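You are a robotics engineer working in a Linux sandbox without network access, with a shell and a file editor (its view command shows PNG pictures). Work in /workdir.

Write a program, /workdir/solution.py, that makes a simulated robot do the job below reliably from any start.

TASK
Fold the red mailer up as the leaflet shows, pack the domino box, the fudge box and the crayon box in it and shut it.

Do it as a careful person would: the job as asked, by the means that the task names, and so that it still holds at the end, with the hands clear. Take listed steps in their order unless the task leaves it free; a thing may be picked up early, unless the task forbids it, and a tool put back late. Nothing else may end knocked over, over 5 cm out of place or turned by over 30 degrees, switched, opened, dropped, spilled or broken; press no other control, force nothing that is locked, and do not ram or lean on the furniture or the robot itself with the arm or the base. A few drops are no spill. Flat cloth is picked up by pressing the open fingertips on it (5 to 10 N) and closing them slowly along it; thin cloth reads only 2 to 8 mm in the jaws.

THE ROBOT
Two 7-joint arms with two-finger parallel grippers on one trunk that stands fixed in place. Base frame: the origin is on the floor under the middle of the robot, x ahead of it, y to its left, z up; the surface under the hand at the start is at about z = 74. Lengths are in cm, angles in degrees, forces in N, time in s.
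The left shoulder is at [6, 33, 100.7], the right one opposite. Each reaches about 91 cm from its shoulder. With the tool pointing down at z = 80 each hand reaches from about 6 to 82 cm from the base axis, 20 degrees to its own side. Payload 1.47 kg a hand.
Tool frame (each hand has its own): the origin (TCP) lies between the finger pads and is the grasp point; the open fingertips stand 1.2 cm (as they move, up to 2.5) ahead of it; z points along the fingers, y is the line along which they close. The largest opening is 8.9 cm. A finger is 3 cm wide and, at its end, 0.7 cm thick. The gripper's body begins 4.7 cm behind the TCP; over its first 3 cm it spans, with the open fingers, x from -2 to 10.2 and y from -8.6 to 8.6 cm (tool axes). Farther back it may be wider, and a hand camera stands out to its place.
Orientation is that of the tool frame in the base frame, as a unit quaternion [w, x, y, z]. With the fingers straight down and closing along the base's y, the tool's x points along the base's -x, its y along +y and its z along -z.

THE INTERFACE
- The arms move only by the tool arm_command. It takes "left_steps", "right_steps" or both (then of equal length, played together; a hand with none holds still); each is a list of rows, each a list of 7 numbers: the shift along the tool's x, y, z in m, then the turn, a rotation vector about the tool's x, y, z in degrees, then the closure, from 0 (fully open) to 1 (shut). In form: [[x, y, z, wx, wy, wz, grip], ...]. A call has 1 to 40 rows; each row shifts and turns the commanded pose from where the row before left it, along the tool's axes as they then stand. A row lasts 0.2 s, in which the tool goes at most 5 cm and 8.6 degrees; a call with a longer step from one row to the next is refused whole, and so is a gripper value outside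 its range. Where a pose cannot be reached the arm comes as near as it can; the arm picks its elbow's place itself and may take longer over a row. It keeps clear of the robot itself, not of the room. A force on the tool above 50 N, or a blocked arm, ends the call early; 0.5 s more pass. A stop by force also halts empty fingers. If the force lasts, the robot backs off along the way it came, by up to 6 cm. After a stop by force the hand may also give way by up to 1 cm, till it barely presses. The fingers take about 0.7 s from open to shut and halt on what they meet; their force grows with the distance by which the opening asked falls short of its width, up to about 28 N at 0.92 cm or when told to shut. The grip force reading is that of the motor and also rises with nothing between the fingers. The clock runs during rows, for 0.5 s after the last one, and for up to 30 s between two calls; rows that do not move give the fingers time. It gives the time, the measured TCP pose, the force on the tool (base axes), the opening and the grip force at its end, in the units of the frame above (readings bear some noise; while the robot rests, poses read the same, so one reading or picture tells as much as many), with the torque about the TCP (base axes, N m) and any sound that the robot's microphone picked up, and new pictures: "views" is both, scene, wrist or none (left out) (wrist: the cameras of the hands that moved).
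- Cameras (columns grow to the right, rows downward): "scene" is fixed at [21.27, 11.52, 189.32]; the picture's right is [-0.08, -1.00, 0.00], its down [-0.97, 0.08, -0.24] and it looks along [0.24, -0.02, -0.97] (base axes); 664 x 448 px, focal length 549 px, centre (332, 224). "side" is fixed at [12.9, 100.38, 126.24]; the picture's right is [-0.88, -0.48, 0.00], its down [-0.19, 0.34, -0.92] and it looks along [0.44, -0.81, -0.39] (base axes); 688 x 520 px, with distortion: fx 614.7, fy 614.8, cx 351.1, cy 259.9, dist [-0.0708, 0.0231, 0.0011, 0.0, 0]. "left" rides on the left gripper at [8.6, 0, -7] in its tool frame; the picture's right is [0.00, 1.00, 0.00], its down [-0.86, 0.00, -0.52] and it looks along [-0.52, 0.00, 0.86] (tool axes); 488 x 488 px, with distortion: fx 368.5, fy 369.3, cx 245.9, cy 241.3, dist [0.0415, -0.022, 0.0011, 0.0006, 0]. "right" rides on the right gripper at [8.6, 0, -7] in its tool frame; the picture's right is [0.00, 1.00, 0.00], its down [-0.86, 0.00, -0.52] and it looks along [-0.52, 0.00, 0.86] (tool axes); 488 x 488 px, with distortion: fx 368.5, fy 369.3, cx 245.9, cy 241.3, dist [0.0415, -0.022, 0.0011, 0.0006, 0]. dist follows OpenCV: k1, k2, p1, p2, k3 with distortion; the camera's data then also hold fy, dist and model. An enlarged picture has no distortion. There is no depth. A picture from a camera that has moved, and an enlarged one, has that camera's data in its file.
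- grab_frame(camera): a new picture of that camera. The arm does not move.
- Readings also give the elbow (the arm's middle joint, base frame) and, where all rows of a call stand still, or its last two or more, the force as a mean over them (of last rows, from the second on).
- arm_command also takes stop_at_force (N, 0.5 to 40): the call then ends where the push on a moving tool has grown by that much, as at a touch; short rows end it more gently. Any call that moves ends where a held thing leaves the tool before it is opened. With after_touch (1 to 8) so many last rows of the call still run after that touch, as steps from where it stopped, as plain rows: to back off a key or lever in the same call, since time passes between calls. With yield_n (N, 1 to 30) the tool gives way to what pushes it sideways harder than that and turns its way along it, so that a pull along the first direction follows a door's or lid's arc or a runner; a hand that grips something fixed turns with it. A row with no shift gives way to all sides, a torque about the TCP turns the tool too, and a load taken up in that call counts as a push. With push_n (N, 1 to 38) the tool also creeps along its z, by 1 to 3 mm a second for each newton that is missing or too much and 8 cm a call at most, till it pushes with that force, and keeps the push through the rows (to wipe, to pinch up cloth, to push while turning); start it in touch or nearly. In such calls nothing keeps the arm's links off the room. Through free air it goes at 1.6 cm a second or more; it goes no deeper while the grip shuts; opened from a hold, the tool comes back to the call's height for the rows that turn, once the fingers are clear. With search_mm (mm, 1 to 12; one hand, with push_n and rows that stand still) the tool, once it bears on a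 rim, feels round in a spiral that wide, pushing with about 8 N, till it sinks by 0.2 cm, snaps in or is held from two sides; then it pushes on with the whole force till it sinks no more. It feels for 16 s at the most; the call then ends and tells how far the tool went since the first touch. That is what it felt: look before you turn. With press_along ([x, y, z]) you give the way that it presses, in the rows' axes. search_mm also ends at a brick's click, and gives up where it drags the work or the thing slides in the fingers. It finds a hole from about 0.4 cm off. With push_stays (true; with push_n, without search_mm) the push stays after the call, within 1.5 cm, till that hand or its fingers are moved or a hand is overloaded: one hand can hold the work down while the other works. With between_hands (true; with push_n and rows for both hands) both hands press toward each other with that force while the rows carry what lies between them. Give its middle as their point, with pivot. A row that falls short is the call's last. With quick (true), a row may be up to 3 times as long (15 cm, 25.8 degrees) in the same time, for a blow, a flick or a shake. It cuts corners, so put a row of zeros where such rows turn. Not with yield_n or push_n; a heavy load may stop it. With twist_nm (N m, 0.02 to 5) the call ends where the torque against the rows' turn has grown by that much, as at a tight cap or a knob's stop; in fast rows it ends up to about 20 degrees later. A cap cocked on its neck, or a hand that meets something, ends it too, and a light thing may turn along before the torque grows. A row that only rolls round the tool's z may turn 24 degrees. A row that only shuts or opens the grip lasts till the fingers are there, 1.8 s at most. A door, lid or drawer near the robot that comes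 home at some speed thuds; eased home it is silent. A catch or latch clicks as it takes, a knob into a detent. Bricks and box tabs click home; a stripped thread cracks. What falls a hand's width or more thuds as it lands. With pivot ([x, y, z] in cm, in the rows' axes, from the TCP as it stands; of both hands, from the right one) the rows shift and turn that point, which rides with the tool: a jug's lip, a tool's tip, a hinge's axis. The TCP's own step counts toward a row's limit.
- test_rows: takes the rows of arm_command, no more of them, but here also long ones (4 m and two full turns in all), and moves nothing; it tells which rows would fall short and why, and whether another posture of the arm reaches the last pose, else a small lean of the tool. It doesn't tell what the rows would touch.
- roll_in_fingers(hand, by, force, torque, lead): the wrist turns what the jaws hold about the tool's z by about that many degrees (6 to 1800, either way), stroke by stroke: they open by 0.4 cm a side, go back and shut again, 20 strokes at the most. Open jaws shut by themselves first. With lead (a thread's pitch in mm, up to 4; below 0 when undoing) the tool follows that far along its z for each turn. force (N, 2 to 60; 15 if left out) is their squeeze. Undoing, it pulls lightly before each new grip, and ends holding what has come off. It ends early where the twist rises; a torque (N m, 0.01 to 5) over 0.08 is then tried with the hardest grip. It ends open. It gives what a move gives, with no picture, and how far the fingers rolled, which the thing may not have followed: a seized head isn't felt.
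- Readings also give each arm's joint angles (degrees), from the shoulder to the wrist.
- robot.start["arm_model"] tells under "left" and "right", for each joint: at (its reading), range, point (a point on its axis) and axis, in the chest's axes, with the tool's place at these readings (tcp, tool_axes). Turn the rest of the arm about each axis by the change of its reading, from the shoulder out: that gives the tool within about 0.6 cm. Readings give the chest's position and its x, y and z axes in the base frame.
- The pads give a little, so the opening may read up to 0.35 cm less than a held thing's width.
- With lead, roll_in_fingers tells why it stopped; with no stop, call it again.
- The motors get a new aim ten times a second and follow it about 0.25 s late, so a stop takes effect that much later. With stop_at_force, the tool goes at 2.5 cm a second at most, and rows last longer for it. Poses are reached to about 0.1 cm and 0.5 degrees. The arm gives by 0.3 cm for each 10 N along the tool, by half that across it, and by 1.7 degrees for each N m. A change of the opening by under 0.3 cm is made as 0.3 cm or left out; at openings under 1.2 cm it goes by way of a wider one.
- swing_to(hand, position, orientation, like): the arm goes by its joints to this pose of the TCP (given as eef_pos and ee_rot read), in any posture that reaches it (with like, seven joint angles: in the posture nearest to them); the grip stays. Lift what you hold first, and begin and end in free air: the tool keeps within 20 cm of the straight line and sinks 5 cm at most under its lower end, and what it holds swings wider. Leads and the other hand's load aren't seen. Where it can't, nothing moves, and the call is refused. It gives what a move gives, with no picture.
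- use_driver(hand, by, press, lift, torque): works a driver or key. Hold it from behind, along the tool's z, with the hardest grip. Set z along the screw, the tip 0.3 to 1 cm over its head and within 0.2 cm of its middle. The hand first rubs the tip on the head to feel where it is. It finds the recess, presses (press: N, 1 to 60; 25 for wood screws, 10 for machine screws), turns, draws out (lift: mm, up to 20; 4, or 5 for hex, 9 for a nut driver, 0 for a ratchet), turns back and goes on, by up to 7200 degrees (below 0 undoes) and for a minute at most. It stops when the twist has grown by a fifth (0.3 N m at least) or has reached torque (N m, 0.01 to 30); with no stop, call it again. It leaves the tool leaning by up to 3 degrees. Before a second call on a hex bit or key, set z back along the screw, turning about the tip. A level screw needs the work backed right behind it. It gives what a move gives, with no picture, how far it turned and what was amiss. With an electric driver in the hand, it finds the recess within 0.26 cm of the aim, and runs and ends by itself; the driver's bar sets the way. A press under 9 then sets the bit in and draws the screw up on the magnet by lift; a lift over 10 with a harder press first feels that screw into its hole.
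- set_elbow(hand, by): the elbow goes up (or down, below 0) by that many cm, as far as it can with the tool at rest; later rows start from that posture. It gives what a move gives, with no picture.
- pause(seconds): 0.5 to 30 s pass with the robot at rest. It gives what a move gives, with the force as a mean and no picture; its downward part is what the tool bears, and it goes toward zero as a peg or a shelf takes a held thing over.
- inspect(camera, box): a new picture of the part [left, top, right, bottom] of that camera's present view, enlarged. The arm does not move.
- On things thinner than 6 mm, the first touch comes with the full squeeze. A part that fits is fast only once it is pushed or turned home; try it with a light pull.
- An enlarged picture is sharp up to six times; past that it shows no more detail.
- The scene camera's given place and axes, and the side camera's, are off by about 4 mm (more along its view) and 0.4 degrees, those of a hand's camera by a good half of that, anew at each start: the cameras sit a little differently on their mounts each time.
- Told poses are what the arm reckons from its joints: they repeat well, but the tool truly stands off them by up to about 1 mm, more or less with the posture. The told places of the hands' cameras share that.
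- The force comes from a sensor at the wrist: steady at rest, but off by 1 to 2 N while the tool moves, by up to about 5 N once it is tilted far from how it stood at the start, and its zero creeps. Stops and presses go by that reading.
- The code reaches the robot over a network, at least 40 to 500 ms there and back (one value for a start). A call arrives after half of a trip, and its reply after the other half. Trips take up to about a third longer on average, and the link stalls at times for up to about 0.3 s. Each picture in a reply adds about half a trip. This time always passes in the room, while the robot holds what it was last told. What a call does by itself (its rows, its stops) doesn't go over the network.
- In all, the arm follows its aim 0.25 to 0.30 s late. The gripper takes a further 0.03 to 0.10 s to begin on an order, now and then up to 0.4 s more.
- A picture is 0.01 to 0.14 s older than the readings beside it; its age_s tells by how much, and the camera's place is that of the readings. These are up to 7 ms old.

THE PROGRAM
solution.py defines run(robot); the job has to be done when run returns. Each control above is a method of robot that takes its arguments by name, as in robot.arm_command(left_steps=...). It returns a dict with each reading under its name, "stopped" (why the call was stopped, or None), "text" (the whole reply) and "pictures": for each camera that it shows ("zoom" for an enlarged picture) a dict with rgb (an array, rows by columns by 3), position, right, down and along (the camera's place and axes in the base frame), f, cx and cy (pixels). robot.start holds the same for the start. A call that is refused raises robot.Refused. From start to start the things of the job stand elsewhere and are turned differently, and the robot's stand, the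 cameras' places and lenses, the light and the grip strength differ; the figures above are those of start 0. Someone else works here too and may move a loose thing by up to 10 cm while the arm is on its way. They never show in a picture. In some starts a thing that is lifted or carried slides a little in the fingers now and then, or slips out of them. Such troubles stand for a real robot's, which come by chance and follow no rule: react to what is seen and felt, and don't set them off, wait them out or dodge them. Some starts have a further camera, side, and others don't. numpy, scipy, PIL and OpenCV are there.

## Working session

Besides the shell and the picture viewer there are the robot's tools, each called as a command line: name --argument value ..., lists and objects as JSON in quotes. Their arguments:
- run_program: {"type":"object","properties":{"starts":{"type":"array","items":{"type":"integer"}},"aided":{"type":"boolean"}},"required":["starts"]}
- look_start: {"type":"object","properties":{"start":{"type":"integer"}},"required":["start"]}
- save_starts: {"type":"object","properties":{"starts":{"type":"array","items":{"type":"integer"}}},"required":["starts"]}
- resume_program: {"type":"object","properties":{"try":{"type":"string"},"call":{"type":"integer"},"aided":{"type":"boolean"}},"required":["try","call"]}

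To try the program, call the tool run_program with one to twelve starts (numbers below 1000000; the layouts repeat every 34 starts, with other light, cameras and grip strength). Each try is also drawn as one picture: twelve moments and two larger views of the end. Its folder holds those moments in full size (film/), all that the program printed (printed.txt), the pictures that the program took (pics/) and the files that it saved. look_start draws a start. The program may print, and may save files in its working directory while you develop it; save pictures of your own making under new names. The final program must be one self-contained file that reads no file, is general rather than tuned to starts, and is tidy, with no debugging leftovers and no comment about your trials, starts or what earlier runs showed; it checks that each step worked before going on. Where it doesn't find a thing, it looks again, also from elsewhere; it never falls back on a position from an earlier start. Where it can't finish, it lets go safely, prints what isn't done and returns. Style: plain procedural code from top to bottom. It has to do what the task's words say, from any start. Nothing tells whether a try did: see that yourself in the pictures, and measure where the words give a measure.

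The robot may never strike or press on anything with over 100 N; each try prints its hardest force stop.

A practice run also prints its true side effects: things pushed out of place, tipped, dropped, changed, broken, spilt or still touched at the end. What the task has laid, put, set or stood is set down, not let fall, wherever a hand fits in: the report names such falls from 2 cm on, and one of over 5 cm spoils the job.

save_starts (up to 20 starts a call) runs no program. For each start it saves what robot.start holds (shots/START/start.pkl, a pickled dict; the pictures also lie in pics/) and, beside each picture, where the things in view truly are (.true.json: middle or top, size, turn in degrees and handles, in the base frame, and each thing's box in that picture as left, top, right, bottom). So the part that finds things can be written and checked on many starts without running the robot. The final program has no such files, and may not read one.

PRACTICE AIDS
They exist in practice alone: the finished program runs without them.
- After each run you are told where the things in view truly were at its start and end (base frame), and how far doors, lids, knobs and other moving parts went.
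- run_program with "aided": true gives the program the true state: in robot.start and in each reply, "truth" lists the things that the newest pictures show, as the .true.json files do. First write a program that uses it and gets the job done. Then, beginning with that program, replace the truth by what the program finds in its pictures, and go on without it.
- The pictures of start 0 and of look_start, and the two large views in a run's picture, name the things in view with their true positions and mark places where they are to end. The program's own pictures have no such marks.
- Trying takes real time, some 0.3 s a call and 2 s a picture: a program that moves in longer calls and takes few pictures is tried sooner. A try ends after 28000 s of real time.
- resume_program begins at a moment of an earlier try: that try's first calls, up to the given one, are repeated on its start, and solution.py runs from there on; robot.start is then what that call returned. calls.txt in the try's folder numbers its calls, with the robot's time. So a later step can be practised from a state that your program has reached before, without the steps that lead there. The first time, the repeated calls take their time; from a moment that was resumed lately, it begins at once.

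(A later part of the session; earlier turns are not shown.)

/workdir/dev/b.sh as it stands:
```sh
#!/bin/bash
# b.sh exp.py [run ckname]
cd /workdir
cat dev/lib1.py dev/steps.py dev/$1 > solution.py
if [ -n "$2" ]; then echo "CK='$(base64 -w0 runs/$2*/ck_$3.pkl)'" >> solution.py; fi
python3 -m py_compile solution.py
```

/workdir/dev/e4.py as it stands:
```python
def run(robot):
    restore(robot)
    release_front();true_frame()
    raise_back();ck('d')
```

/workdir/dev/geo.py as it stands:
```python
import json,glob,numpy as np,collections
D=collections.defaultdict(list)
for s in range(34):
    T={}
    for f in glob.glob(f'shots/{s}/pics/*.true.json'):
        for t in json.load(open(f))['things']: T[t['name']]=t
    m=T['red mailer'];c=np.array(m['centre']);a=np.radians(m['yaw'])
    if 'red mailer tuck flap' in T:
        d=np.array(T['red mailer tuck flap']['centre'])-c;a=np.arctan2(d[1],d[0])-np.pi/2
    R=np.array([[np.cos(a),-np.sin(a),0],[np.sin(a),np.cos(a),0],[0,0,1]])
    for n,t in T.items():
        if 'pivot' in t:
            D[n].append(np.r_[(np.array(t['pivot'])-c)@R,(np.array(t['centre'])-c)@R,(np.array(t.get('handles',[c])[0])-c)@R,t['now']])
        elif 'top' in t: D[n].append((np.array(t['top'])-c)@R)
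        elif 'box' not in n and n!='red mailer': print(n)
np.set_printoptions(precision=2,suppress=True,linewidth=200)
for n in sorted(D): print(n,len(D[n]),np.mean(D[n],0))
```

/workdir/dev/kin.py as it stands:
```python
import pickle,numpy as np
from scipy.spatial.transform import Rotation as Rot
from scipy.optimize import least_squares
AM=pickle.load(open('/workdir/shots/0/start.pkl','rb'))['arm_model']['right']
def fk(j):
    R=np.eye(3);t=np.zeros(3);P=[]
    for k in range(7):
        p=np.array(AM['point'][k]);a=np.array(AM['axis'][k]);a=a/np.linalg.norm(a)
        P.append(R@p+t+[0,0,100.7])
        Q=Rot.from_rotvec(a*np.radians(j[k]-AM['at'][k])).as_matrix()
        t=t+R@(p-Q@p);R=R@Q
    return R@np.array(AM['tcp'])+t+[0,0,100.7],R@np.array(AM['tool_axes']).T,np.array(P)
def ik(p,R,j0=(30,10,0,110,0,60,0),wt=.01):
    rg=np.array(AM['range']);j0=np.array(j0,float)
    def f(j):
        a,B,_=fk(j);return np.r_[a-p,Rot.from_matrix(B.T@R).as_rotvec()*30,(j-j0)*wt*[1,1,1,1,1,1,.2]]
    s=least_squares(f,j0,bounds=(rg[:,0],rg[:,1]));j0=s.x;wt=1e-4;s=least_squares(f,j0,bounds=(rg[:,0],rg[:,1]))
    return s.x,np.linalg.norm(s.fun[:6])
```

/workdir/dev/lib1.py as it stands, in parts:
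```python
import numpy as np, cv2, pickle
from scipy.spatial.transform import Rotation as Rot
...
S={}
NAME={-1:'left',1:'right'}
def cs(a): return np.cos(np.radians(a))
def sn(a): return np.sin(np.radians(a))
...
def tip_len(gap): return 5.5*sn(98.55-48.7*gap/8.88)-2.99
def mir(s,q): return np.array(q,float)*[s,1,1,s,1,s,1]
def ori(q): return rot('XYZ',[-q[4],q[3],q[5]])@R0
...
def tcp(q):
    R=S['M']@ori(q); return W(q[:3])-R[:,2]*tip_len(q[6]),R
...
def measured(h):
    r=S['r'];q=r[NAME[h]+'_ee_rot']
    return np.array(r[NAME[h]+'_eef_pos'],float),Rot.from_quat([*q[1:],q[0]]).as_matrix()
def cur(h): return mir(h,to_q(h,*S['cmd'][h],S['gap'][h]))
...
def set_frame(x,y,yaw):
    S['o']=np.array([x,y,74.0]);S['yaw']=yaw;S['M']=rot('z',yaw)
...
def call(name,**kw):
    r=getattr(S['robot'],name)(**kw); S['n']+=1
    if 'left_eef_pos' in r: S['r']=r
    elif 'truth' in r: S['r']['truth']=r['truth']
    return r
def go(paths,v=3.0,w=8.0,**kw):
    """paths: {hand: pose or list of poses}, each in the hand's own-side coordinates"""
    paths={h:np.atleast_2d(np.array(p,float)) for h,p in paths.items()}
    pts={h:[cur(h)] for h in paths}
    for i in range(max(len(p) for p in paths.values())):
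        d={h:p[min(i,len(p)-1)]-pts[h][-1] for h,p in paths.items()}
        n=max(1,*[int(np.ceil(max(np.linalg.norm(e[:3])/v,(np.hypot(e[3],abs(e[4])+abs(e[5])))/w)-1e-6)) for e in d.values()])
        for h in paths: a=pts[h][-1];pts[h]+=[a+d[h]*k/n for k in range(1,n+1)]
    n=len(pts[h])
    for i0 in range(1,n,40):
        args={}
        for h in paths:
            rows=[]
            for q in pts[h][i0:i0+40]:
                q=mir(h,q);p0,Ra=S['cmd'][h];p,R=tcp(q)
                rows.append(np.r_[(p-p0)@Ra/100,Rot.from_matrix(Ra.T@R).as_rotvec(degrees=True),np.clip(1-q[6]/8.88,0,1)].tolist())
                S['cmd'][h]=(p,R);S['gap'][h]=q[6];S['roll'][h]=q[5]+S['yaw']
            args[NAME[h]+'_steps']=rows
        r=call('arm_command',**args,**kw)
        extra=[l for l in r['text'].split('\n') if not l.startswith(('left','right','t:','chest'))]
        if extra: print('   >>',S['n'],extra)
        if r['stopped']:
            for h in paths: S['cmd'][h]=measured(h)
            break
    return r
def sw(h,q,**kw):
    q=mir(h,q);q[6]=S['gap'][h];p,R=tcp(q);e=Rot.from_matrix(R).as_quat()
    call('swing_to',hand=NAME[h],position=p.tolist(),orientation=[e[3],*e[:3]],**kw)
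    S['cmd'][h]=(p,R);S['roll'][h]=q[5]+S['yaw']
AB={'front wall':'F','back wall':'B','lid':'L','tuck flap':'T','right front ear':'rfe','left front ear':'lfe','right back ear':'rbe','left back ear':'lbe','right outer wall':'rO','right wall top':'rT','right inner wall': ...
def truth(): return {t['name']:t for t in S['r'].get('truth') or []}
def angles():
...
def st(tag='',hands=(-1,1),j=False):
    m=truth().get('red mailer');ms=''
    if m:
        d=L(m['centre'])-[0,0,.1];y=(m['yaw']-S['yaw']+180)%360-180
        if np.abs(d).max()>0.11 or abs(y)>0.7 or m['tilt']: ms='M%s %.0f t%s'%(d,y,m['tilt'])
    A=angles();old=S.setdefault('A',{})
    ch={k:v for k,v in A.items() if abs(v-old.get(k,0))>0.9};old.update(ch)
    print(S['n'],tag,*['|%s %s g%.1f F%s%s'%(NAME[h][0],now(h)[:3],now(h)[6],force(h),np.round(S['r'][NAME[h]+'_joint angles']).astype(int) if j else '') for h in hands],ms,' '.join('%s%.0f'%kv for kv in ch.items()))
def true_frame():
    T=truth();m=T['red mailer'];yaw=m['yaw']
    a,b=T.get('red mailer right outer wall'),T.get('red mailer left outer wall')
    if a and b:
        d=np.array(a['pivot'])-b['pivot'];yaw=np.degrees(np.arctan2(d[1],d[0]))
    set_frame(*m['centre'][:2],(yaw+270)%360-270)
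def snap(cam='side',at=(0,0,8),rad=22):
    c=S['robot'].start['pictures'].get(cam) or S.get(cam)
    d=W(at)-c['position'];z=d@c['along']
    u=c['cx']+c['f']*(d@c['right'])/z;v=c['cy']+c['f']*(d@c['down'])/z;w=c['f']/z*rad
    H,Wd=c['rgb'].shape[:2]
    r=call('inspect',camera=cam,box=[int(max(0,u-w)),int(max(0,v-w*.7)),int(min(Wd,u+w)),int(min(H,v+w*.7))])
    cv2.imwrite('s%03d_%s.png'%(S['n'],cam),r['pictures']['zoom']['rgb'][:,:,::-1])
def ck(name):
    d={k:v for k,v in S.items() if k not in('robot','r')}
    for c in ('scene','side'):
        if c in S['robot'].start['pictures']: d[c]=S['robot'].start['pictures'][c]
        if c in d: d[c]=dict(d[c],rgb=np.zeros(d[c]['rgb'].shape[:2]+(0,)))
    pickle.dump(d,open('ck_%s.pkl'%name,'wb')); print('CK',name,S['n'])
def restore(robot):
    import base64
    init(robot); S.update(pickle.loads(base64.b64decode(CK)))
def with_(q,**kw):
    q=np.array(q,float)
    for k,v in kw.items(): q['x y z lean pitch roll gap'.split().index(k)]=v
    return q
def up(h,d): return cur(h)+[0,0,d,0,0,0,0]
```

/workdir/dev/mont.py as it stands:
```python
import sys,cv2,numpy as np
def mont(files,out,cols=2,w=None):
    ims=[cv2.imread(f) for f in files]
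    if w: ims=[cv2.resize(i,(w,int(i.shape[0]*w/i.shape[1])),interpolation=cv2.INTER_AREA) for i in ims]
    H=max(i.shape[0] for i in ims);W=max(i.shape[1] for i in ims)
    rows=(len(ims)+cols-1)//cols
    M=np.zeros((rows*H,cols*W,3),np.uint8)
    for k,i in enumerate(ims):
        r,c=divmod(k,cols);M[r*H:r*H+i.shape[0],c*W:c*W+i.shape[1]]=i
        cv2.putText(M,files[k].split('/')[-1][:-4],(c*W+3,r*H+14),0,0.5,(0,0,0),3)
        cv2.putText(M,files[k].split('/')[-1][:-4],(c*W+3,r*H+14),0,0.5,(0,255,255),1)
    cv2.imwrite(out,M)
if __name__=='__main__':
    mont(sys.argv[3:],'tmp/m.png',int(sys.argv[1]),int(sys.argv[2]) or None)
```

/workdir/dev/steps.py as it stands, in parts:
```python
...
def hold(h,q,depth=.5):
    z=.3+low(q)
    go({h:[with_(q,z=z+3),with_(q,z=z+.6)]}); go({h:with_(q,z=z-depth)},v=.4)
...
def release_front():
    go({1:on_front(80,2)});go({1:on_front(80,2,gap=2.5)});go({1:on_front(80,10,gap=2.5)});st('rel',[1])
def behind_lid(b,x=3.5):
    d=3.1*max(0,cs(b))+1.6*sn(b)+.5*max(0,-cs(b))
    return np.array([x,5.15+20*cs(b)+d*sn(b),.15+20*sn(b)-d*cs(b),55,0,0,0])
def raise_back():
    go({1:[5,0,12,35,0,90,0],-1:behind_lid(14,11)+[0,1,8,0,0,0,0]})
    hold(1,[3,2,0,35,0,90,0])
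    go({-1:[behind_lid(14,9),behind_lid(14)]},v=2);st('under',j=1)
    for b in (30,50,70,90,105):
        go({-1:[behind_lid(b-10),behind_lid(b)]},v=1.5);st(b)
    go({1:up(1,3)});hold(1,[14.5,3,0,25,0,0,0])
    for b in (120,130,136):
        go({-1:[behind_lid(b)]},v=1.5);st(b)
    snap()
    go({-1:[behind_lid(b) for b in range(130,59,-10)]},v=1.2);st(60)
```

View /workdir/runs/017_start30/s033_side.png

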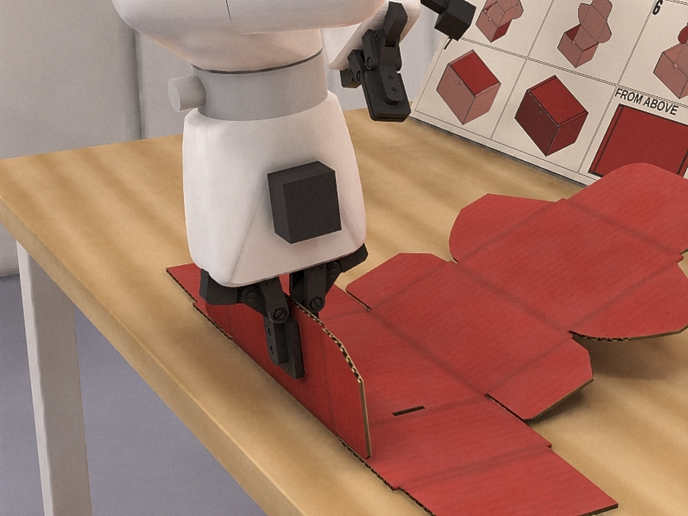

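```bash
cd /workdir && python3 dev/geo.py | cut -c1-130 | grep -v left; cat > dev/model.py <<'EOF'
def both(half): return half+[(-x,y) for x,y in half[::-1]]
EAR=[(8,5.45),(12.25,5.45),(12.68,5.87),(12.68,10.65),(10.2,12.1),(8.15,12.2)]
WING=[(7.2,12.67),(8.2,12.8),(9.24,13.1),(10.2,13.6),(11.3,14.4),(12.54,15.65),(13.55,16.95),(13.55,19.5),(7.2,21.77)]
PANELS={'base':(None,(0,0),(1,0),both([(8.32,-5.15),(8.32,5.15)])),
 'F':('base',(0,-5.15),(-1,0),both([(8,-5.15),(8,-12.43),(1.1,-12.43),(.8,-11.65),(0,-11.33)])),
 'B':('base',(0,5.15),(1,0),both([(8,5.15),(8,12.47)])),
 'L':('B',(0,12.47),(1,0),both([(7.2,12.47),(7.2,22.42)])),
 'T':('L',(0,22.42),(1,0),both([(6.72,22.42),(6.7,26.9),(6.55,27.7),(6.12,28.38),(5.4,28.9),(4.4,29.1)]))}
for s,c in((1,'r'),(-1,'l')):
    strip=lambda a,wa,b,wb:[(s*a,-wa),(s*b,-wb),(s*b,wb),(s*a,wa)]
    PANELS[c+'fe']=('F',(8*s,0),(0,-s),[(s*x,-y) for x,y in EAR])
    PANELS[c+'be']=('B',(8*s,0),(0,-s),[(s*x,y) for x,y in EAR])
    PANELS[c+'W']=('L',(7.2*s,0),(0,-s),[(s*x,y) for x,y in WING])
    PANELS[c+'O']=('base',(8.32*s,0),(0,-s),strip(8.32,5.3,15.62,5.3))
    PANELS[c+'T']=(c+'O',(15.62*s,0),(0,-s),strip(15.62,5.3,16.31,5.3))
    PANELS[c+'I']=(c+'T',(16.31*s,0),(0,-s),strip(16.31,4.87,23.33,4.55))
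def placed(A):
    X={None:(np.eye(3),np.array([0,0,.15]))}
    for n,(par,p,ax,_) in PANELS.items():
        R,t=X[par];Q=Rot.from_rotvec(np.r_[ax,0]*np.radians(A.get(n,0))).as_matrix();p=np.r_[p,0]
        X[n]=(R@Q,t+R@(p-Q@p))
    return X
EOF
cat > dev/chk.py <<'EOF'
import sys; sys.path.insert(0,'/workdir/dev')
exec(open('/workdir/dev/lib1.py').read()); exec(open('/workdir/dev/model.py').read())
from kin import fk,ik
def gboxes(gap):
    g=gap/2;d=tip_len(0)-tip_len(gap);B={}
    for s in(1,-1):
        y=lambda a,b:sorted((s*a,s*b))
        B['f%d'%s]=[(-1.6,1.6),y(g,g+.6),(0,1.1)]
        B['f%d.'%s]=[(-1.6,1.6),y(g,g+1.25),(1.1,4.8)]
        B['link%d'%s]=[(-1.6,1.6),y(g*.7+.3,g+2.2),(4.8,6.8-d/2)]
        B['kn%d'%s]=[(-1.6,1.6),y(.5,5.5+g*.5),(6.8-d/2,8.5)]
    B['body']=[(-3.75,3.75),(-5,5),(8.2-d,20-d)];B['conn']=[(-6,-3),(-1.2,1.2),(11.5-d,15-d)]
    B['cam']=[(7,11.7),(-2.3,2.3),(8.7-d,13-d)];B['wrist']=[(-4.5,4.5),(-4.5,4.5),(20-d,33-d)]
    return {k:np.array(v,float) for k,v in B.items()}
def grid(poly):
    P=np.array(poly,np.float32);o=[a+(b-a)*t for a,b in zip(P,np.roll(P,-1,0)) for t in np.linspace(0,1,int(np.linalg.norm(b-a)/.25)+2)]
    o+=[(x,y) for x in np.arange(P[:,0].min(),P[:,0].max(),.4) for y in np.arange(P[:,1].min(),P[:,1].max(),.4) if cv2.pointPolygonTest(P,(float(x),float(y)),False)>0]
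    return np.c_[np.array(o),np.zeros(len(o))]
G={n:grid(v[3]) for n,v in PANELS.items()}
def sd(P,b):
    d=np.abs(P-b.mean(1))-(b[:,1]-b[:,0])/2
    return np.linalg.norm(np.maximum(d,0),axis=1)+np.minimum(d.max(1),0)
def surf(b):
    g=np.stack(np.meshgrid(*[np.linspace(a,c,int((c-a)/.7)+2) for a,c in b]),-1).reshape(-1,3)
    return g[np.abs(sd(g,b))<1e-6]
def chk(poses,A,lim=.6,tag='',j=True,fingers=False):
    X=placed(A);out=[];T={}
    for h,q in poses.items():
        q=mir(h,q);T[h]=(ori(q)*[1,1,-1],q[:3],gboxes(q[6]))
    for h,(R,t,B) in T.items():
        for n in PANELS:
            P=(G[n]@X[n][0].T+X[n][1]-t)@R
            d=min((sd(P,b).min()-.15,k) for k,b in B.items() if fingers or k[0]!='f')
            if d[0]<lim: out.append('%s.%s-%s %.1f'%(NAME[h][0],d[1],n,d[0]))
        d=min(((surf(b)@R.T+t)[:,2].min(),k) for k,b in B.items() if k[0]!='f')
        if d[0]<lim+.3: out.append('%s.%s-table %.1f'%(NAME[h][0],d[1],d[0]))
    if len(T)==2:
        (R,t,B),(R2,t2,B2)=T[1],T[-1]
        d=min((sd((surf(b)@R.T+t-t2)@R2,b2).min(),k,k2) for k,b in B.items() for k2,b2 in B2.items())
        if d[0]<4: out.append('r.%s-l.%s %.1f'%(d[1],d[2],d[0]))
    if j:
        for h,q in poses.items():
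            p,R=tcp(np.array(q,float));best=None
            for j7 in(-120,0,120):
                jj,e=ik(p,R,(25,15,0,110,-q[3],60,j7))
                if best is None or e<best[1]-.01: best=(jj,e)
            out.append('%s j%s e%.1f'%(NAME[h][0],np.round(best[0]).astype(int),best[1]))
    print(tag,'; '.join(out))
set_frame(44,0,-90)
EOF
cat > tmp/c1.py <<'EOF'
exec(open('/workdir/dev/chk.py').read())
H=[4.5,-5.15,3,20,0,-90,0.3]
for e,q in [(0,[11.5,-7,1.5,0,0,180,0]),(90,[8.8,-2,1.5,0,0,180,0]),(170,[5,-3.2,1.5,0,0,180,0])]:
    chk({-1:H,1:q},dict(F=90,B=65,rfe=e),tag=e)
for e,q in [(0,[11.5,-7,3,30,0,90,0]),(90,[9.8,-2,3,30,0,90,0]),(170,[5.5,-4.2,3,30,0,90,0]),(170,[5.5,-4.2,3,10,0,-90,0])]:
    chk({-1:H,1:q},dict(F=90,B=65,rfe=e),tag=e)
print('back')
for lean,roll in((50,90),(35,-90),(50,0),(50,180)):
  for e,b,q in [(0,65,[11.8,8.2,2]),(30,90,[11.8,4.5,2]),(90,90,[9.8,2,2]),(170,60,[5.5,4.2,1.5])]:
    chk({-1:H,1:q+[lean,0,roll,0]},dict(F=90,B=b,rbe=e),tag=(lean,roll,e),j=e==0)
EOF
python3 tmp/c1.py
```

```text
red mailer back wall 29 [0.02 5.16 0.   0.01 8.83 0.   0.   0.   0.   0.  ]
red mailer front wall 25 [-0.   -5.15  0.    0.01 -8.75  0.    0.    0.    0.    0.  ]
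red mailer inside 34 [0.   0.41 0.2 ]
red mailer lid 14 [ 0.01 12.47  0.   -0.01 17.47  0.    0.    0.    0.    0.  ]
red mailer right back ear 24 [ 7.99  8.88  0.   10.28  8.64  0.   11.94  8.27  0.    0.  ]
red mailer right front ear 26 [ 7.98 -8.9   0.   10.26 -8.66  0.   11.94 -8.3   0.    0.  ]
red mailer right inner wall 26 [16.31 -0.    0.   19.87 -0.    0.   22.72 -0.01  0.    0.  ]
red mailer right lid wing 13 [ 7.19 17.28  0.    9.88 17.35  0.   12.81 18.24  0.    0.  ]
red mailer right outer wall 30 [ 8.32  0.    0.   12.    0.    0.    0.    0.    0.    0.  ]
red mailer right wall top 28 [15.62 -0.01  0.   15.98  0.    0.    0.    0.    0.    0.  ]
red mailer tuck flap 12 [ 0.01 22.42  0.    0.   25.71  0.   -0.01 28.23  0.    0.  ]
0 l.link-1-F 0.3; l.link-1-lfe 0.4; r.link1-rfe 0.1; l j[  44   27  -24  119 -129  -39 -108] e0.0; r j[  30    4    5  148   -1   27 -145] e0.0
90 l.link-1-F 0.3; l.link-1-lfe 0.4; r.link1-rfe -0.7; l j[  44   27  -24  119 -129  -39 -108] e0.0; r j[  29   13    4  136   -2   31 -145] e0.0
170 l.link-1-F 0.3; l.link-1-lfe 0.4; r.link-1-F 0.2; r.link-1-rfe -0.3; r.body-l.conn 2.8; l j[  44   27  -24  119 -129  -39 -108] e0.0; r j[  32   15    7  134   -3   32 -139] e0.0
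0 l.link-1-F 0.3; l.link-1-lfe 0.4; l j[  44   27  -24  119 -129  -39 -108] e0.0; r j[  25    0    0  154   67   29 -125] e0.0
90 l.link-1-F 0.3; l.link-1-lfe 0.4; l j[  44   27  -24  119 -129  -39 -108] e0.0; r j[  20    8    4  144   62   30 -122] e0.0
170 l.link-1-F 0.3; l.link-1-lfe 0.4; r.link-1-F -0.4; r.link-1-rfe -0.2; r.cam-l.conn 2.6; l j[  44   27  -24  119 -129  -39 -108] e0.0; r j[  24    8    8  144   67   26 -119] e0.0
170 l.link-1-F 0.3; l.link-1-lfe 0.4; r.link1-F -0.1; r.link1-rfe 0.1; l j[  44   27  -24  119 -129  -39 -108] e0.0; r j[ 28   8   9 141  16  25 112] e0.0
back
(50, 90, 0) l.link-1-F 0.3; l.link-1-lfe 0.4; r.cam-rW 0.5; l j[  44   27  -24  119 -129  -39 -108] e0.0; r j[  -5   28   11  123   68   49 -141] e0.0
(50, 90, 30) l.link-1-F 0.3; l.link-1-lfe 0.4; r.cam-rW -0.8
(50, 90, 90) l.link-1-F 0.3; l.link-1-lfe 0.4
(50, 90, 170) l.link-1-F 0.3; l.link-1-lfe 0.4; r.kn1-rW -0.3
(35, -90, 0) l.link-1-F 0.3; l.link-1-lfe 0.4; r.body-rW -0.2; l j[  44   27  -24  119 -129  -39 -108] e0.0; r j[  14   47  -16   96 -119  -56 -131] e0.0
(35, -90, 30) l.link-1-F 0.3; l.link-1-lfe 0.4; r.conn-rW 0.1
(35, -90, 90) l.link-1-F 0.3; l.link-1-lfe 0.4; r.body-rW -1.3
(35, -90, 170) l.link-1-F 0.3; l.link-1-lfe 0.4; r.kn-1-rW -0.6
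(50, 0, 0) l.link-1-F 0.3; l.link-1-lfe 0.4; r.kn-1-rW 0.1; l j[  44   27  -24  119 -129  -39 -108] e0.0; r j[ -5  28  11 123  68  49 -51] e0.0
(50, 0, 30) l.link-1-F 0.3; l.link-1-lfe 0.4
(50, 0, 90) l.link-1-F 0.3; l.link-1-lfe 0.4; r.body-rW -0.1
(50, 0, 170) l.link-1-F 0.3; l.link-1-lfe 0.4; r.cam-rW -0.3
(50, 180, 0) l.link-1-F 0.3; l.link-1-lfe 0.4; r.kn1-rW 0.1; l j[  44   27  -24  119 -129  -39 -108] e0.0; r j[ -60   65   66  129  -16   24 -175] e0.0
(50, 180, 30) l.link-1-F 0.3; l.link-1-lfe 0.4
(50, 180, 90) l.link-1-F 0.3; l.link-1-lfe 0.4; r.body-rW -0.1
(50, 180, 170) l.link-1-F 0.3; l.link-1-lfe 0.4; r.cam-rfe 0.4; r.conn-rW 0.6
```

```bash
cd /workdir && python3 - <<'EOF'
s=open('dev/lib1.py').read()
a=s.index('def go(');b=s.index('def sw(')
s=s[:a]+'''def go(paths,v=3.0,w=8.0,**kw):
    """paths: {hand: pose or list of poses}, each in the hand's own-side coordinates"""
    paths={h:np.atleast_2d(np.array(p,float)) for h,p in paths.items()}
    pts={h:[cur(h)] for h in paths}
    for i in range(max(len(p) for p in paths.values())):
        d={h:p[min(i,len(p)-1)]-pts[h][-1] for h,p in paths.items()}
        n=max(1,*[int(np.ceil(max(np.linalg.norm(e[:3])/v,(np.abs(e[3:6]).sum())/w)-1e-6)) for e in d.values()])
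        for h in paths: a=pts[h][-1];pts[h]+=[a+d[h]*k/n for k in range(1,n+1)]
    n=len(pts[h]);i0=1
    while i0<n:
        args={}
        for h in paths:
            rows=[]
            for q in pts[h][i0:i0+40]:
                q=mir(h,q);p0,Ra=S['cmd'][h];p,R=tcp(q)
                rows.append(np.r_[(p-p0)@Ra/100,Rot.from_matrix(Ra.T@R).as_rotvec(degrees=True),np.clip(1-q[6]/8.88,0,1)].tolist())
                S['cmd'][h]=(p,R);S['gap'][h]=q[6];S['roll'][h]=q[5]+S['yaw']
            args[NAME[h]+'_steps']=rows
        r=call('arm_command',**args,**kw)
        extra=[l[:170] for l in r['text'].split('\\n') if not l.startswith(('left','right','t:','chest','stops so'))]
        if extra: print('   >>',S['n'],extra)
        if r['stopped']:
            for h in paths: S['cmd'][h]=measured(h)
            if 'left the tool' in r['text']:
                i0+=int(re.search(r'stopped in row (\\d+)',r['text']).group(1))-1;continue
            if 'stop_at_force' in kw: break
            st('STOP');raise RuntimeError('stopped')
        i0+=40
    return r
'''+s[b:]
s=s.replace('import numpy as np, cv2, pickle','import numpy as np, cv2, pickle, re')
open('dev/lib1.py','w').write(s)
s=open('dev/steps.py').read()
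s=s[:s.index('def raise_back')]+'''def raise_back():
    hold(-1,[15,0,0,40,0,0,0],.7);st('hold')
    release_front()
    go({1:[[16,0,16,30,0,45,0],behind_lid(14,16)+[0,1,8,0,0,0,0]]})
    go({1:[behind_lid(14,10),behind_lid(14)]},v=2);st('under',j=1)
    for b in (30,60,90,120,130,136):
        go({1:[behind_lid(c) for c in np.arange(S.get('b',14)+2,b+.1,2)]},v=1.5);st(b,[1]);S['b']=b
    go({1:[behind_lid(b) for b in range(132,44,-4)]},v=1.5);st(45)
    go({1:behind_lid(48,18)})
def grip_front(h):
    go({h:[[16,0,22,35,0,90,6],[6,-6.5,12,35,0,90,6],[2.5,-6.5,4.6,35,0,90,6]]})
    go({h:[2.5,-5.15,4.6,35,0,90,1.5]},v=.3);go({h:[2.5,-5.15,4.6,35,0,90,0]});st('gripped',[h],j=1)
    go({h:up(h,-.3)});st('down')
'''
open('dev/steps.py','w').write(s)
open('dev/e4.py','w').write('''def run(robot):
    restore(robot);true_frame()
    raise_back();true_frame()
    grip_front(1);go({-1:up(-1,8)});st('free');snap();ck('d')
''')
EOF
dev/b.sh e4.py 017 c
```

```text
(no output)
```

resume_program --try "017_start30" --call 32 --aided true

```text
start 30: the program ran to its end; ended at 105 s after 21 calls; force stops 0; side effects: mailer front is still touched; picture: runs/019_start30/film.png
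truly, at the start (base frame, cm): red mailer middle [50.0, 9.2, 74.1], turned -76.0 degrees; domino box middle [45.7, -30.0, 74.8], turned 128.0 degrees; red mailer inside top [50.4, 9.3, 74.3], turned -76.0 degrees; fudge box middle [57.9, 43.7, 74.8], turned -127.0 degrees; crayon box middle [69.4, -9.2, 74.8], turned 143.0 degrees; red mailer left wall top middle [46.1, 24.7, 74.1], turned to 0.0 degrees (shut 90.0, open 0.0); red mailer left inner wall middle [45.2, 28.5, 74.1], turned to 0.0 degrees (shut 90.0, open 0.0); red mailer left outer wall middle [47.1, 20.9, 74.1], turned to -0.0 degrees (shut 90.0, open 0.0); red mailer left back ear middle [55.9, 21.3, 74.1], turned to 0.0 degrees (shut 90.0, open 0.0); red mailer left front ear middle [39.1, 17.1, 74.1], turned to -0.0 degrees (shut 90.0, open 0.0); red mailer right inner wall middle [54.9, -10.0, 74.1], turned to 0.0 degrees (shut 90.0, open 0.0); red mailer right wall top middle [53.9, -6.3, 74.1], turned to 0.0 degrees (shut 90.0, open 0.0); red mailer right front ear middle [44.2, -2.8, 74.1], turned to -0.0 degrees (shut 90.0, open 0.0); red mailer right outer wall middle [53.0, -2.4, 74.1], turned to -0.0 degrees (shut 90.0, open 0.0); red mailer left lid wing middle [64.4, 23.1, 74.1], turned to 0.0 degrees (shut 90.0, open 0.0); red mailer back wall middle [58.6, 11.4, 74.1], turned to -0.0 degrees (shut 90.0, open 0.0)
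truly, at the end (base frame, cm): red mailer middle [45.0, 5.9, 74.1], turned -90.0 degrees; domino box middle [45.7, -30.0, 74.8], turned 128.0 degrees; red mailer inside top [45.4, 5.9, 74.3], turned -90.0 degrees; fudge box middle [57.9, 43.7, 74.8], turned -127.0 degrees; crayon box middle [75.5, 0.0, 74.8], turned 131.0 degrees; red mailer front wall middle [39.8, 5.9, 77.8], turned to 90.0 degrees (shut 90.0, open 0.0); red mailer right front ear middle [39.7, -4.4, 77.7], turned to -0.6 degrees (shut 90.0, open 0.0); red mailer left wall top middle [45.0, 21.8, 74.2], turned to 0.1 degrees (shut 90.0, open 0.0); red mailer left front ear middle [39.8, 16.2, 77.7], turned to -0.6 degrees (shut 90.0, open 0.0); red mailer left inner wall middle [45.0, 25.7, 74.2], turned to -0.0 degrees (shut 90.0, open 0.0); red mailer left outer wall middle [45.0, 17.9, 74.2], turned to 0.0 degrees (shut 90.0, open 0.0); red mailer left back ear middle [51.8, 16.1, 77.2], turned to 0.1 degrees (shut 90.0, open 0.0); red mailer right outer wall middle [44.9, -6.1, 74.2], turned to 0.0 degrees (shut 90.0, open 0.0); red mailer left lid wing middle [55.8, 15.7, 85.0], turned to 0.2 degrees (shut 90.0, open 0.0); red mailer back wall middle [51.8, 5.8, 77.4], turned to 62.1 degrees (shut 90.0, open 0.0); red mailer right back ear middle [51.7, -4.4, 77.2], turned to 0.1 degrees (shut 90.0, open 0.0)
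truly, parts that move: red mailer left wall top turns from 90 (shut) to 0 (open) degrees: 0 at the start, 0 to 1.7 on the way, 0.1 at the end; red mailer left inner wall turns from 90 (shut) to 0 (open) degrees: 0 at the start, -0.1 to 0.1 on the way, -0 at the end; red mailer left outer wall turns from 90 (shut) to 0 (open) degrees: -0 at the start, -0 to 2.5 on the way, 0 at the end; red mailer left back ear turns from 90 (shut) to 0 (open) degrees: 0 at the start, 0 to 0.3 on the way, 0.1 at the end; red mailer left front ear turns from 90 (shut) to 0 (open) degrees: -0 at the start, -0.6 to -0 on the way, -0.6 at the end; red mailer right inner wall turns from 90 (shut) to 0 (open) degrees: 0 at the start, 0 to 0 on the way, 0 at the end; red mailer right wall top turns from 90 (shut) to 0 (open) degrees: 0 at the start, 0 to 0.2 on the way, 0.1 at the end; red mailer right front ear turns from 90 (shut) to 0 (open) degrees: -0 at the start, -0.6 to -0 on the way, -0.6 at the end
34 hold |l [15.   0.   0.5] g0.0 F[ 1.  -5.5 15. ] |r [ 3.2 -5.4  2.5] g0.3 F[ 0.7 -1.4 11. ]  
37 rel |r [ 3.5 -6.9 10. ] g2.5 F[0.1 0.2 0.4]  F68 B20
39 under |l [15.1  0.1  0.5] g0.0 F[ 0.9 -5.5 15.8][  2  17  -3 138  63  47 -55] |r [ 3.7 25.4  2. ] g0.0 F[ 3.2 -1.4  4.9][ 15  60  -1  69  70  59 -30] M[-0.   0.1  0.2] 0 t1 B19 L-0 lO1
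40 30 |r [ 3.7 24.1  7.1] g0.0 F[ 0.9 -0.4 -0.3] M[-0.   0.1  0.4] 0 t3 B28 L1 lO2
41 60 |r [ 3.6 17.6 16. ] g0.0 F[ 0.7  0.3 -0.5] M[-0.   0.1  0.8] 0 t4 L6 lT1
42 90 |r [ 3.5  6.6 20.2] g0.0 F[1.2 0.6 0.2] M[-0.   0.1  0.9] 0 t4 B86 L8
43 120 |r [ 3.5 -3.5 18.3] g0.0 F[ 0.8  0.6 -0.4]  B116 L7 lO-0 lT0
44 130 |r [ 3.6 -6.6 16.5] g0.0 F[-0.   0.1  0.2]  
45 136 |r [ 3.5 -8.4 15.1] g0.0 F[ 0.5 -0.3  0.3]  
46 45 |l [15.   0.1  0.5] g0.0 F[ 0.8 -5.  15.7] |r [ 3.6 20.9 12.9] g0.0 F[ 0.4 -0.3  0. ]  B63 L1
50 gripped |r [ 2.6 -5.2  4.7] g0.3 F[ 2.4 -0.9  2.8][  28   13   14  136   74   24 -117]  F90
51 down |l [15.   0.1  0.5] g0.0 F[ 0.8 -3.7 14.9] |r [ 2.6 -5.2  4.7] g0.3 F[ 3.7 -1.9  6.5]  
52 free |l [15.  -0.   7.8] g0.0 F[ 0.4 -0.3 -0.2] |r [ 2.5 -5.1  4.7] g0.3 F[ 2.9 -1.7  6.8]  B62
CK d 53
```

View /workdir/runs/019_start30/s053_side.png

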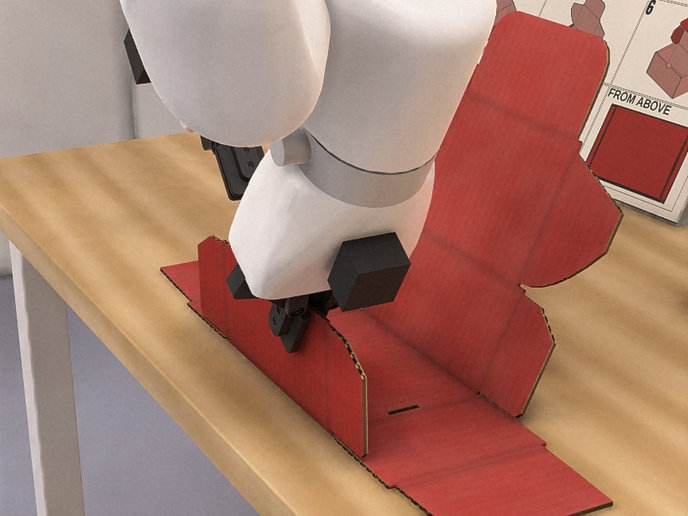

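```bash
cd /workdir && cat >> dev/steps.py <<'EOF'
def front_ear(h):
    P=lambda x,y,z=4:[x,y,z,30,0,90,0]
    go({h:[P(18,-8,12),P(12.8,-7.8)]});st('pre',[h],j=1)
    for x,y in((12.8,-6),(12.2,-4.2),(10.8,-2.3),(9,-1.4),(7.2,-1.8),(5.8,-2.9),(5.5,-3.55)):
        go({h:P(x,y)},v=.7);st((x,y),[h])
    go({h:[P(5.8,-2.9),P(7.2,-1.8),P(9,-1.4),P(12,-2)]},v=.4);st('rel')
def back_ear(h):
    P=lambda x,y,z=2,p=0:[x,y,z,50,p,0,0]
    go({h:[P(17,0,6),P(17,9.5,3),P(11.8,9.5)]});st('pre',[h],j=1)
    for q in((11.8,7),(11.6,5.8),(11,4.6),(10,3.6),(8,2.3),(6,2,2,-5),(5,2.7,1.5,-10),(4.8,3.2,1.3,-10)):
        go({h:P(*q)},v=.7);st(q,[h])
    snap()
    go({h:[P(5,2.7,1.5,-10),P(6,2,2,-5),P(8,2,3),P(11,2,4)]},v=.4);st('rel')
EOF
cat > dev/e4.py <<'EOF'
def run(robot):
    restore(robot);true_frame()
    front_ear(-1);ck('e');back_ear(-1);ck('f');snap()
EOF
dev/b.sh e4.py 019 d
```

```text
(no output)
```

resume_program --try "019_start30" --call 53 --aided true

```text
start 30: the program ran to its end; ended at 140 s after 21 calls; force stops 0; side effects: mailer front is still touched; picture: runs/020_start30/film.png
truly, at the start (base frame, cm): red mailer middle [50.0, 9.2, 74.1], turned -76.0 degrees; domino box middle [45.7, -30.0, 74.8], turned 128.0 degrees; red mailer inside top [50.4, 9.3, 74.3], turned -76.0 degrees; fudge box middle [57.9, 43.7, 74.8], turned -127.0 degrees; crayon box middle [69.4, -9.2, 74.8], turned 143.0 degrees; red mailer left wall top middle [46.1, 24.7, 74.1], turned to 0.0 degrees (shut 90.0, open 0.0); red mailer left inner wall middle [45.2, 28.5, 74.1], turned to 0.0 degrees (shut 90.0, open 0.0); red mailer left outer wall middle [47.1, 20.9, 74.1], turned to -0.0 degrees (shut 90.0, open 0.0); red mailer left back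 ear middle [55.9, 21.3, 74.1], turned to 0.0 degrees (shut 90.0, open 0.0); red mailer left front ear middle [39.1, 17.1, 74.1], turned to -0.0 degrees (shut 90.0, open 0.0); red mailer right inner wall middle [54.9, -10.0, 74.1], turned to 0.0 degrees (shut 90.0, open 0.0); red mailer right wall top middle [53.9, -6.3, 74.1], turned to 0.0 degrees (shut 90.0, open 0.0); red mailer right front ear middle [44.2, -2.8, 74.1], turned to -0.0 degrees (shut 90.0, open 0.0); red mailer right outer wall middle [53.0, -2.4, 74.1], turned to -0.0 degrees (shut 90.0, open 0.0); red mailer left lid wing middle [64.4, 23.1, 74.1], turned to 0.0 degrees (shut 90.0, open 0.0); red mailer back wall middle [58.6, 11.4, 74.1], turned to -0.0 degrees (shut 90.0, open 0.0)
truly, at the end (base frame, cm): red mailer middle [45.1, 5.8, 74.1], turned -90.0 degrees; domino box middle [45.7, -30.0, 74.8], turned 128.0 degrees; red mailer inside top [45.5, 5.8, 74.3], turned -90.0 degrees; fudge box middle [57.9, 43.7, 74.8], turned -127.0 degrees; crayon box middle [75.5, 0.0, 74.8], turned 131.0 degrees; red mailer front wall middle [39.9, 5.8, 77.8], turned to 89.4 degrees (shut 90.0, open 0.0); red mailer left outer wall middle [45.2, 17.8, 74.2], turned to 0.0 degrees (shut 90.0, open 0.0); red mailer left back ear middle [50.2, 14.2, 78.3], turned to 79.3 degrees (shut 90.0, open 0.0); red mailer left wall top middle [45.2, 21.8, 74.2], turned to 0.1 degrees (shut 90.0, open 0.0); red mailer right front ear middle [39.8, -4.4, 77.7], turned to -0.6 degrees (shut 90.0, open 0.0); red mailer left front ear middle [42.2, 13.8, 77.7], turned to 89.4 degrees (shut 90.0, open 0.0); red mailer left inner wall middle [45.2, 25.7, 74.2], turned to -0.1 degrees (shut 90.0, open 0.0); red mailer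 left lid wing middle [56.7, 15.6, 84.6], turned to 1.4 degrees (shut 90.0, open 0.0); red mailer right outer wall middle [45.0, -6.2, 74.2], turned to 0.1 degrees (shut 90.0, open 0.0); red mailer back wall middle [52.2, 5.8, 77.3], turned to 57.9 degrees (shut 90.0, open 0.0); red mailer right back ear middle [52.0, -4.5, 77.1], turned to 0.1 degrees (shut 90.0, open 0.0)
truly, parts that move: red mailer left wall top turns from 90 (shut) to 0 (open) degrees: 0 at the start, 0 to 1.7 on the way, 0.1 at the end; red mailer left inner wall turns from 90 (shut) to 0 (open) degrees: 0 at the start, -0.1 to 0.1 on the way, -0.1 at the end; red mailer left outer wall turns from 90 (shut) to 0 (open) degrees: -0 at the start, -0 to 2.5 on the way, 0 at the end; red mailer left back ear turns from 90 (shut) to 0 (open) degrees: 0 at the start, 0 to 153.3 on the way, 79.3 at the end; red mailer left front ear turns from 90 (shut) to 0 (open) degrees: -0 at the start, -0.6 to 172 on the way, 89.4 at the end; red mailer right inner wall turns from 90 (shut) to 0 (open) degrees: 0 at the start, 0 to 0 on the way, 0 at the end; red mailer right wall top turns from 90 (shut) to 0 (open) degrees: 0 at the start, 0 to 0.2 on the way, 0.1 at the end; red mailer right front ear turns from 90 (shut) to 0 (open) degrees: -0 at the start, -0.6 to -0 on the way, -0.6 at the end
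54 pre |l [12.9 -7.7  4. ] g0.0 F[ 0.4 -0.1  0.1][  13   -5   -2  157   56   36 -128]  
55 (12.8, -6) |l [12.8 -5.9  3.9] g0.0 F[ 0.3 -0.7 -0.4]  
56 (12.2, -4.2) |l [12.3 -4.2  3.9] g0.0 F[ 3.1 -1.5 -0.2] M[ 0.1  0.2 -0. ] -1 t0 B61 lfe24
57 (10.8, -2.3) |l [10.8 -2.3  3.9] g0.0 F[ 1.1 -1.8 -0.3] M[ 0.1  0.3 -0. ] -1 t0 lfe63
58 (9, -1.4) |l [ 9.  -1.4  3.9] g0.0 F[ 1.7 -1.2 -0.5] M[ 0.1  0.3 -0. ] -1 t0 lfe95
59 (7.2, -1.8) |l [ 7.2 -1.7  3.9] g0.0 F[ 1.6 -0.1 -0.4] M[0.1 0.2 0.1] -1 t0 lfe128
60 (5.8, -2.9) |l [ 5.9 -2.8  4. ] g0.0 F[ 1.6  0.8 -0.4] M[ 0.1  0.2 -0. ] 0 t0 lfe162
61 (5.5, -3.55) |l [ 5.6 -3.4  4. ] g0.0 F[ 2.1  2.2 -0.7]  lfe172
62 rel |l [12.  -1.9  4. ] g0.0 F[ 0.2 -0.5 -0.3] |r [ 2.6 -5.1  4.7] g0.3 F[0.6 0.  4.9]  lfe89
CK e 62
63 pre |l [11.8  9.5  2. ] g0.0 F[ 0.6 -1.1 -0.2][  6  31  -8 118  68  61 -53]  
64 (11.8, 7) |l [11.8  7.   2. ] g0.0 F[ 1.1 -0.  -0.6]  B69 lbe10
65 (11.6, 5.8) |l [11.7  5.8  2. ] g0.0 F[1.7 0.8 0. ]  B79 lbe20
66 (11, 4.6) |l [11.   4.6  2. ] g0.0 F[ 1.2  0.8 -0.6]  B81 lbe42
67 (10, 3.6) |l [10.   3.6  2. ] g0.0 F[ 1.7  0.3 -0.2]  B82 lbe64
68 (8, 2.3) |l [8.2 2.4 2. ] g0.0 F[4.1 0.9 0. ]  B81 lbe97
69 (6, 2, 2, -5) |l [6.1 2.  1.9] g0.0 F[ 1.6 -1.1  0.3]  B65 lbe133
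70 (5, 2.7, 1.5, -10) |l [5.3 2.8 1.5] g0.0 F[ 4.5 -1.5 -0.7] M[0.3 0.3 0.1] -2 t0 B67 lbe144 lW3
71 (4.8, 3.2, 1.3, -10) |l [5.  3.2 1.2] g0.0 F[ 4.3 -2.1 -0.3] M[0.3 0.3 0.1] -2 t0 lbe153 lW2
73 rel |l [11.1  2.   3.9] g0.0 F[ 0.7 -0.9 -0.2] |r [ 2.7 -5.   4.6] g0.3 F[1.8 0.1 5.2] M[ 0.1  0.2 -0. ] 0 t0 B58 lbe79
CK f 73
```

```bash
cd /workdir && python3 dev/mont.py 2 560 runs/020_start30/s07*_side.png
```

```text
(no output)
```

View /workdir/tmp/m.png

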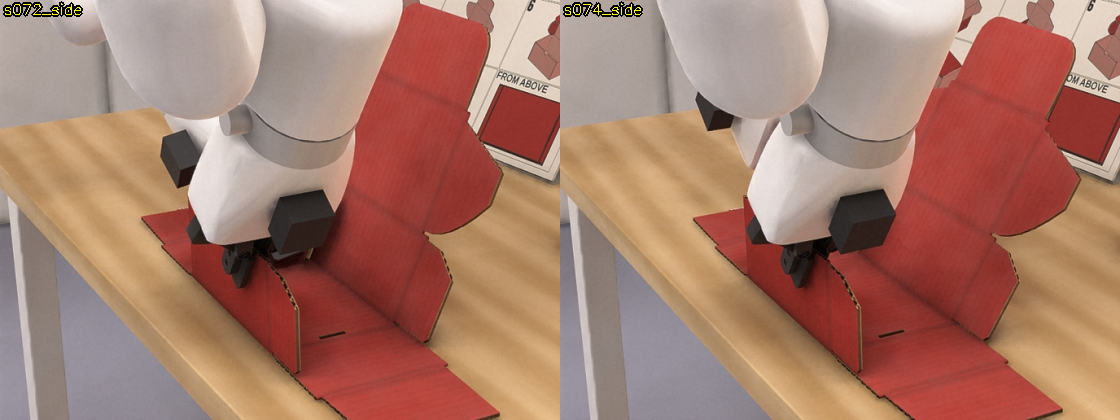

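```bash
cd /workdir && cat >> dev/steps.py <<'EOF'
def rolled(q,a,px=-8.32):
    dx,dz=q[0]-px,q[2]-.15
    return with_(q,x=px+dx*cs(a)-dz*sn(a),z=.15+dx*sn(a)+dz*cs(a),lean=q[3]-a)
def prebend_side(h):
    q=cur(h);q1=q+[0,0,.4,0,0,0,0]
    for a in(10,30,50):
        go({h:[rolled(q1,b) for b in range(max(0,a-15),a+1,5)]});st(a,[h])
    go({h:[rolled(q1,b) for b in range(45,-1,-5)]+[q]});st(0,[h])
def side_wall(h,y=1.2):
    E=lambda a:[8.32+15*cs(a)+3.6,y,max(.5,15*sn(a)-2.35),0,0,180,4.5]
    C=lambda x,z,g:[x+.6+g/2,y,z,0,0,180,g]
    go({h:[with_(E(0),x=28,z=10),with_(E(0),x=28)]});st('pre',[h],j=1)
    for a in(30,60,90):
        go({h:[E(b) for b in range(a-25,a+1,5)]});st(a,[h])
    for t in(30,60,90):
        go({h:[C(8.32-4.8*sn(b)+.15*cs(b),7.45+4.8*cs(b)+.15*sn(b),4.5+b/90) for b in range(t-20,t+1,10)]});st(t,[h])
    for q in((3.6,6,5.2),(4,4,4.5),(4.5,2.5,3.8)):
        go({h:C(*q)},v=.5);st(q,[h])
    ck('g')
    for g in(2.5,1.6,1.1,.8):
        go({h:C(8.5-g-.6,2.3,g)},v=.2);st(g,[h])
    go({h:C(6,2.3,2.8)},v=.2);go({h:up(h,9)});st('out')
EOF
cat > dev/e4.py <<'EOF'
def run(robot):
    restore(robot);true_frame()
    go({-1:[[22,0,12,40,0,0,0],[38,0,16,0,0,180,4.5]]})
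    go({1:with_(cur(1),gap=.9)});go({1:[2.2,-5.15,5.3,45,0,90,.9]},v=.3);go({1:[2.2,-5.15,5.3,45,0,90,0]});go({1:up(1,-.3)});st('regrip',j=1)
    prebend_side(1);side_wall(-1);ck('h');snap()
EOF
dev/b.sh e4.py 020 f
```

```text
(no output)
```

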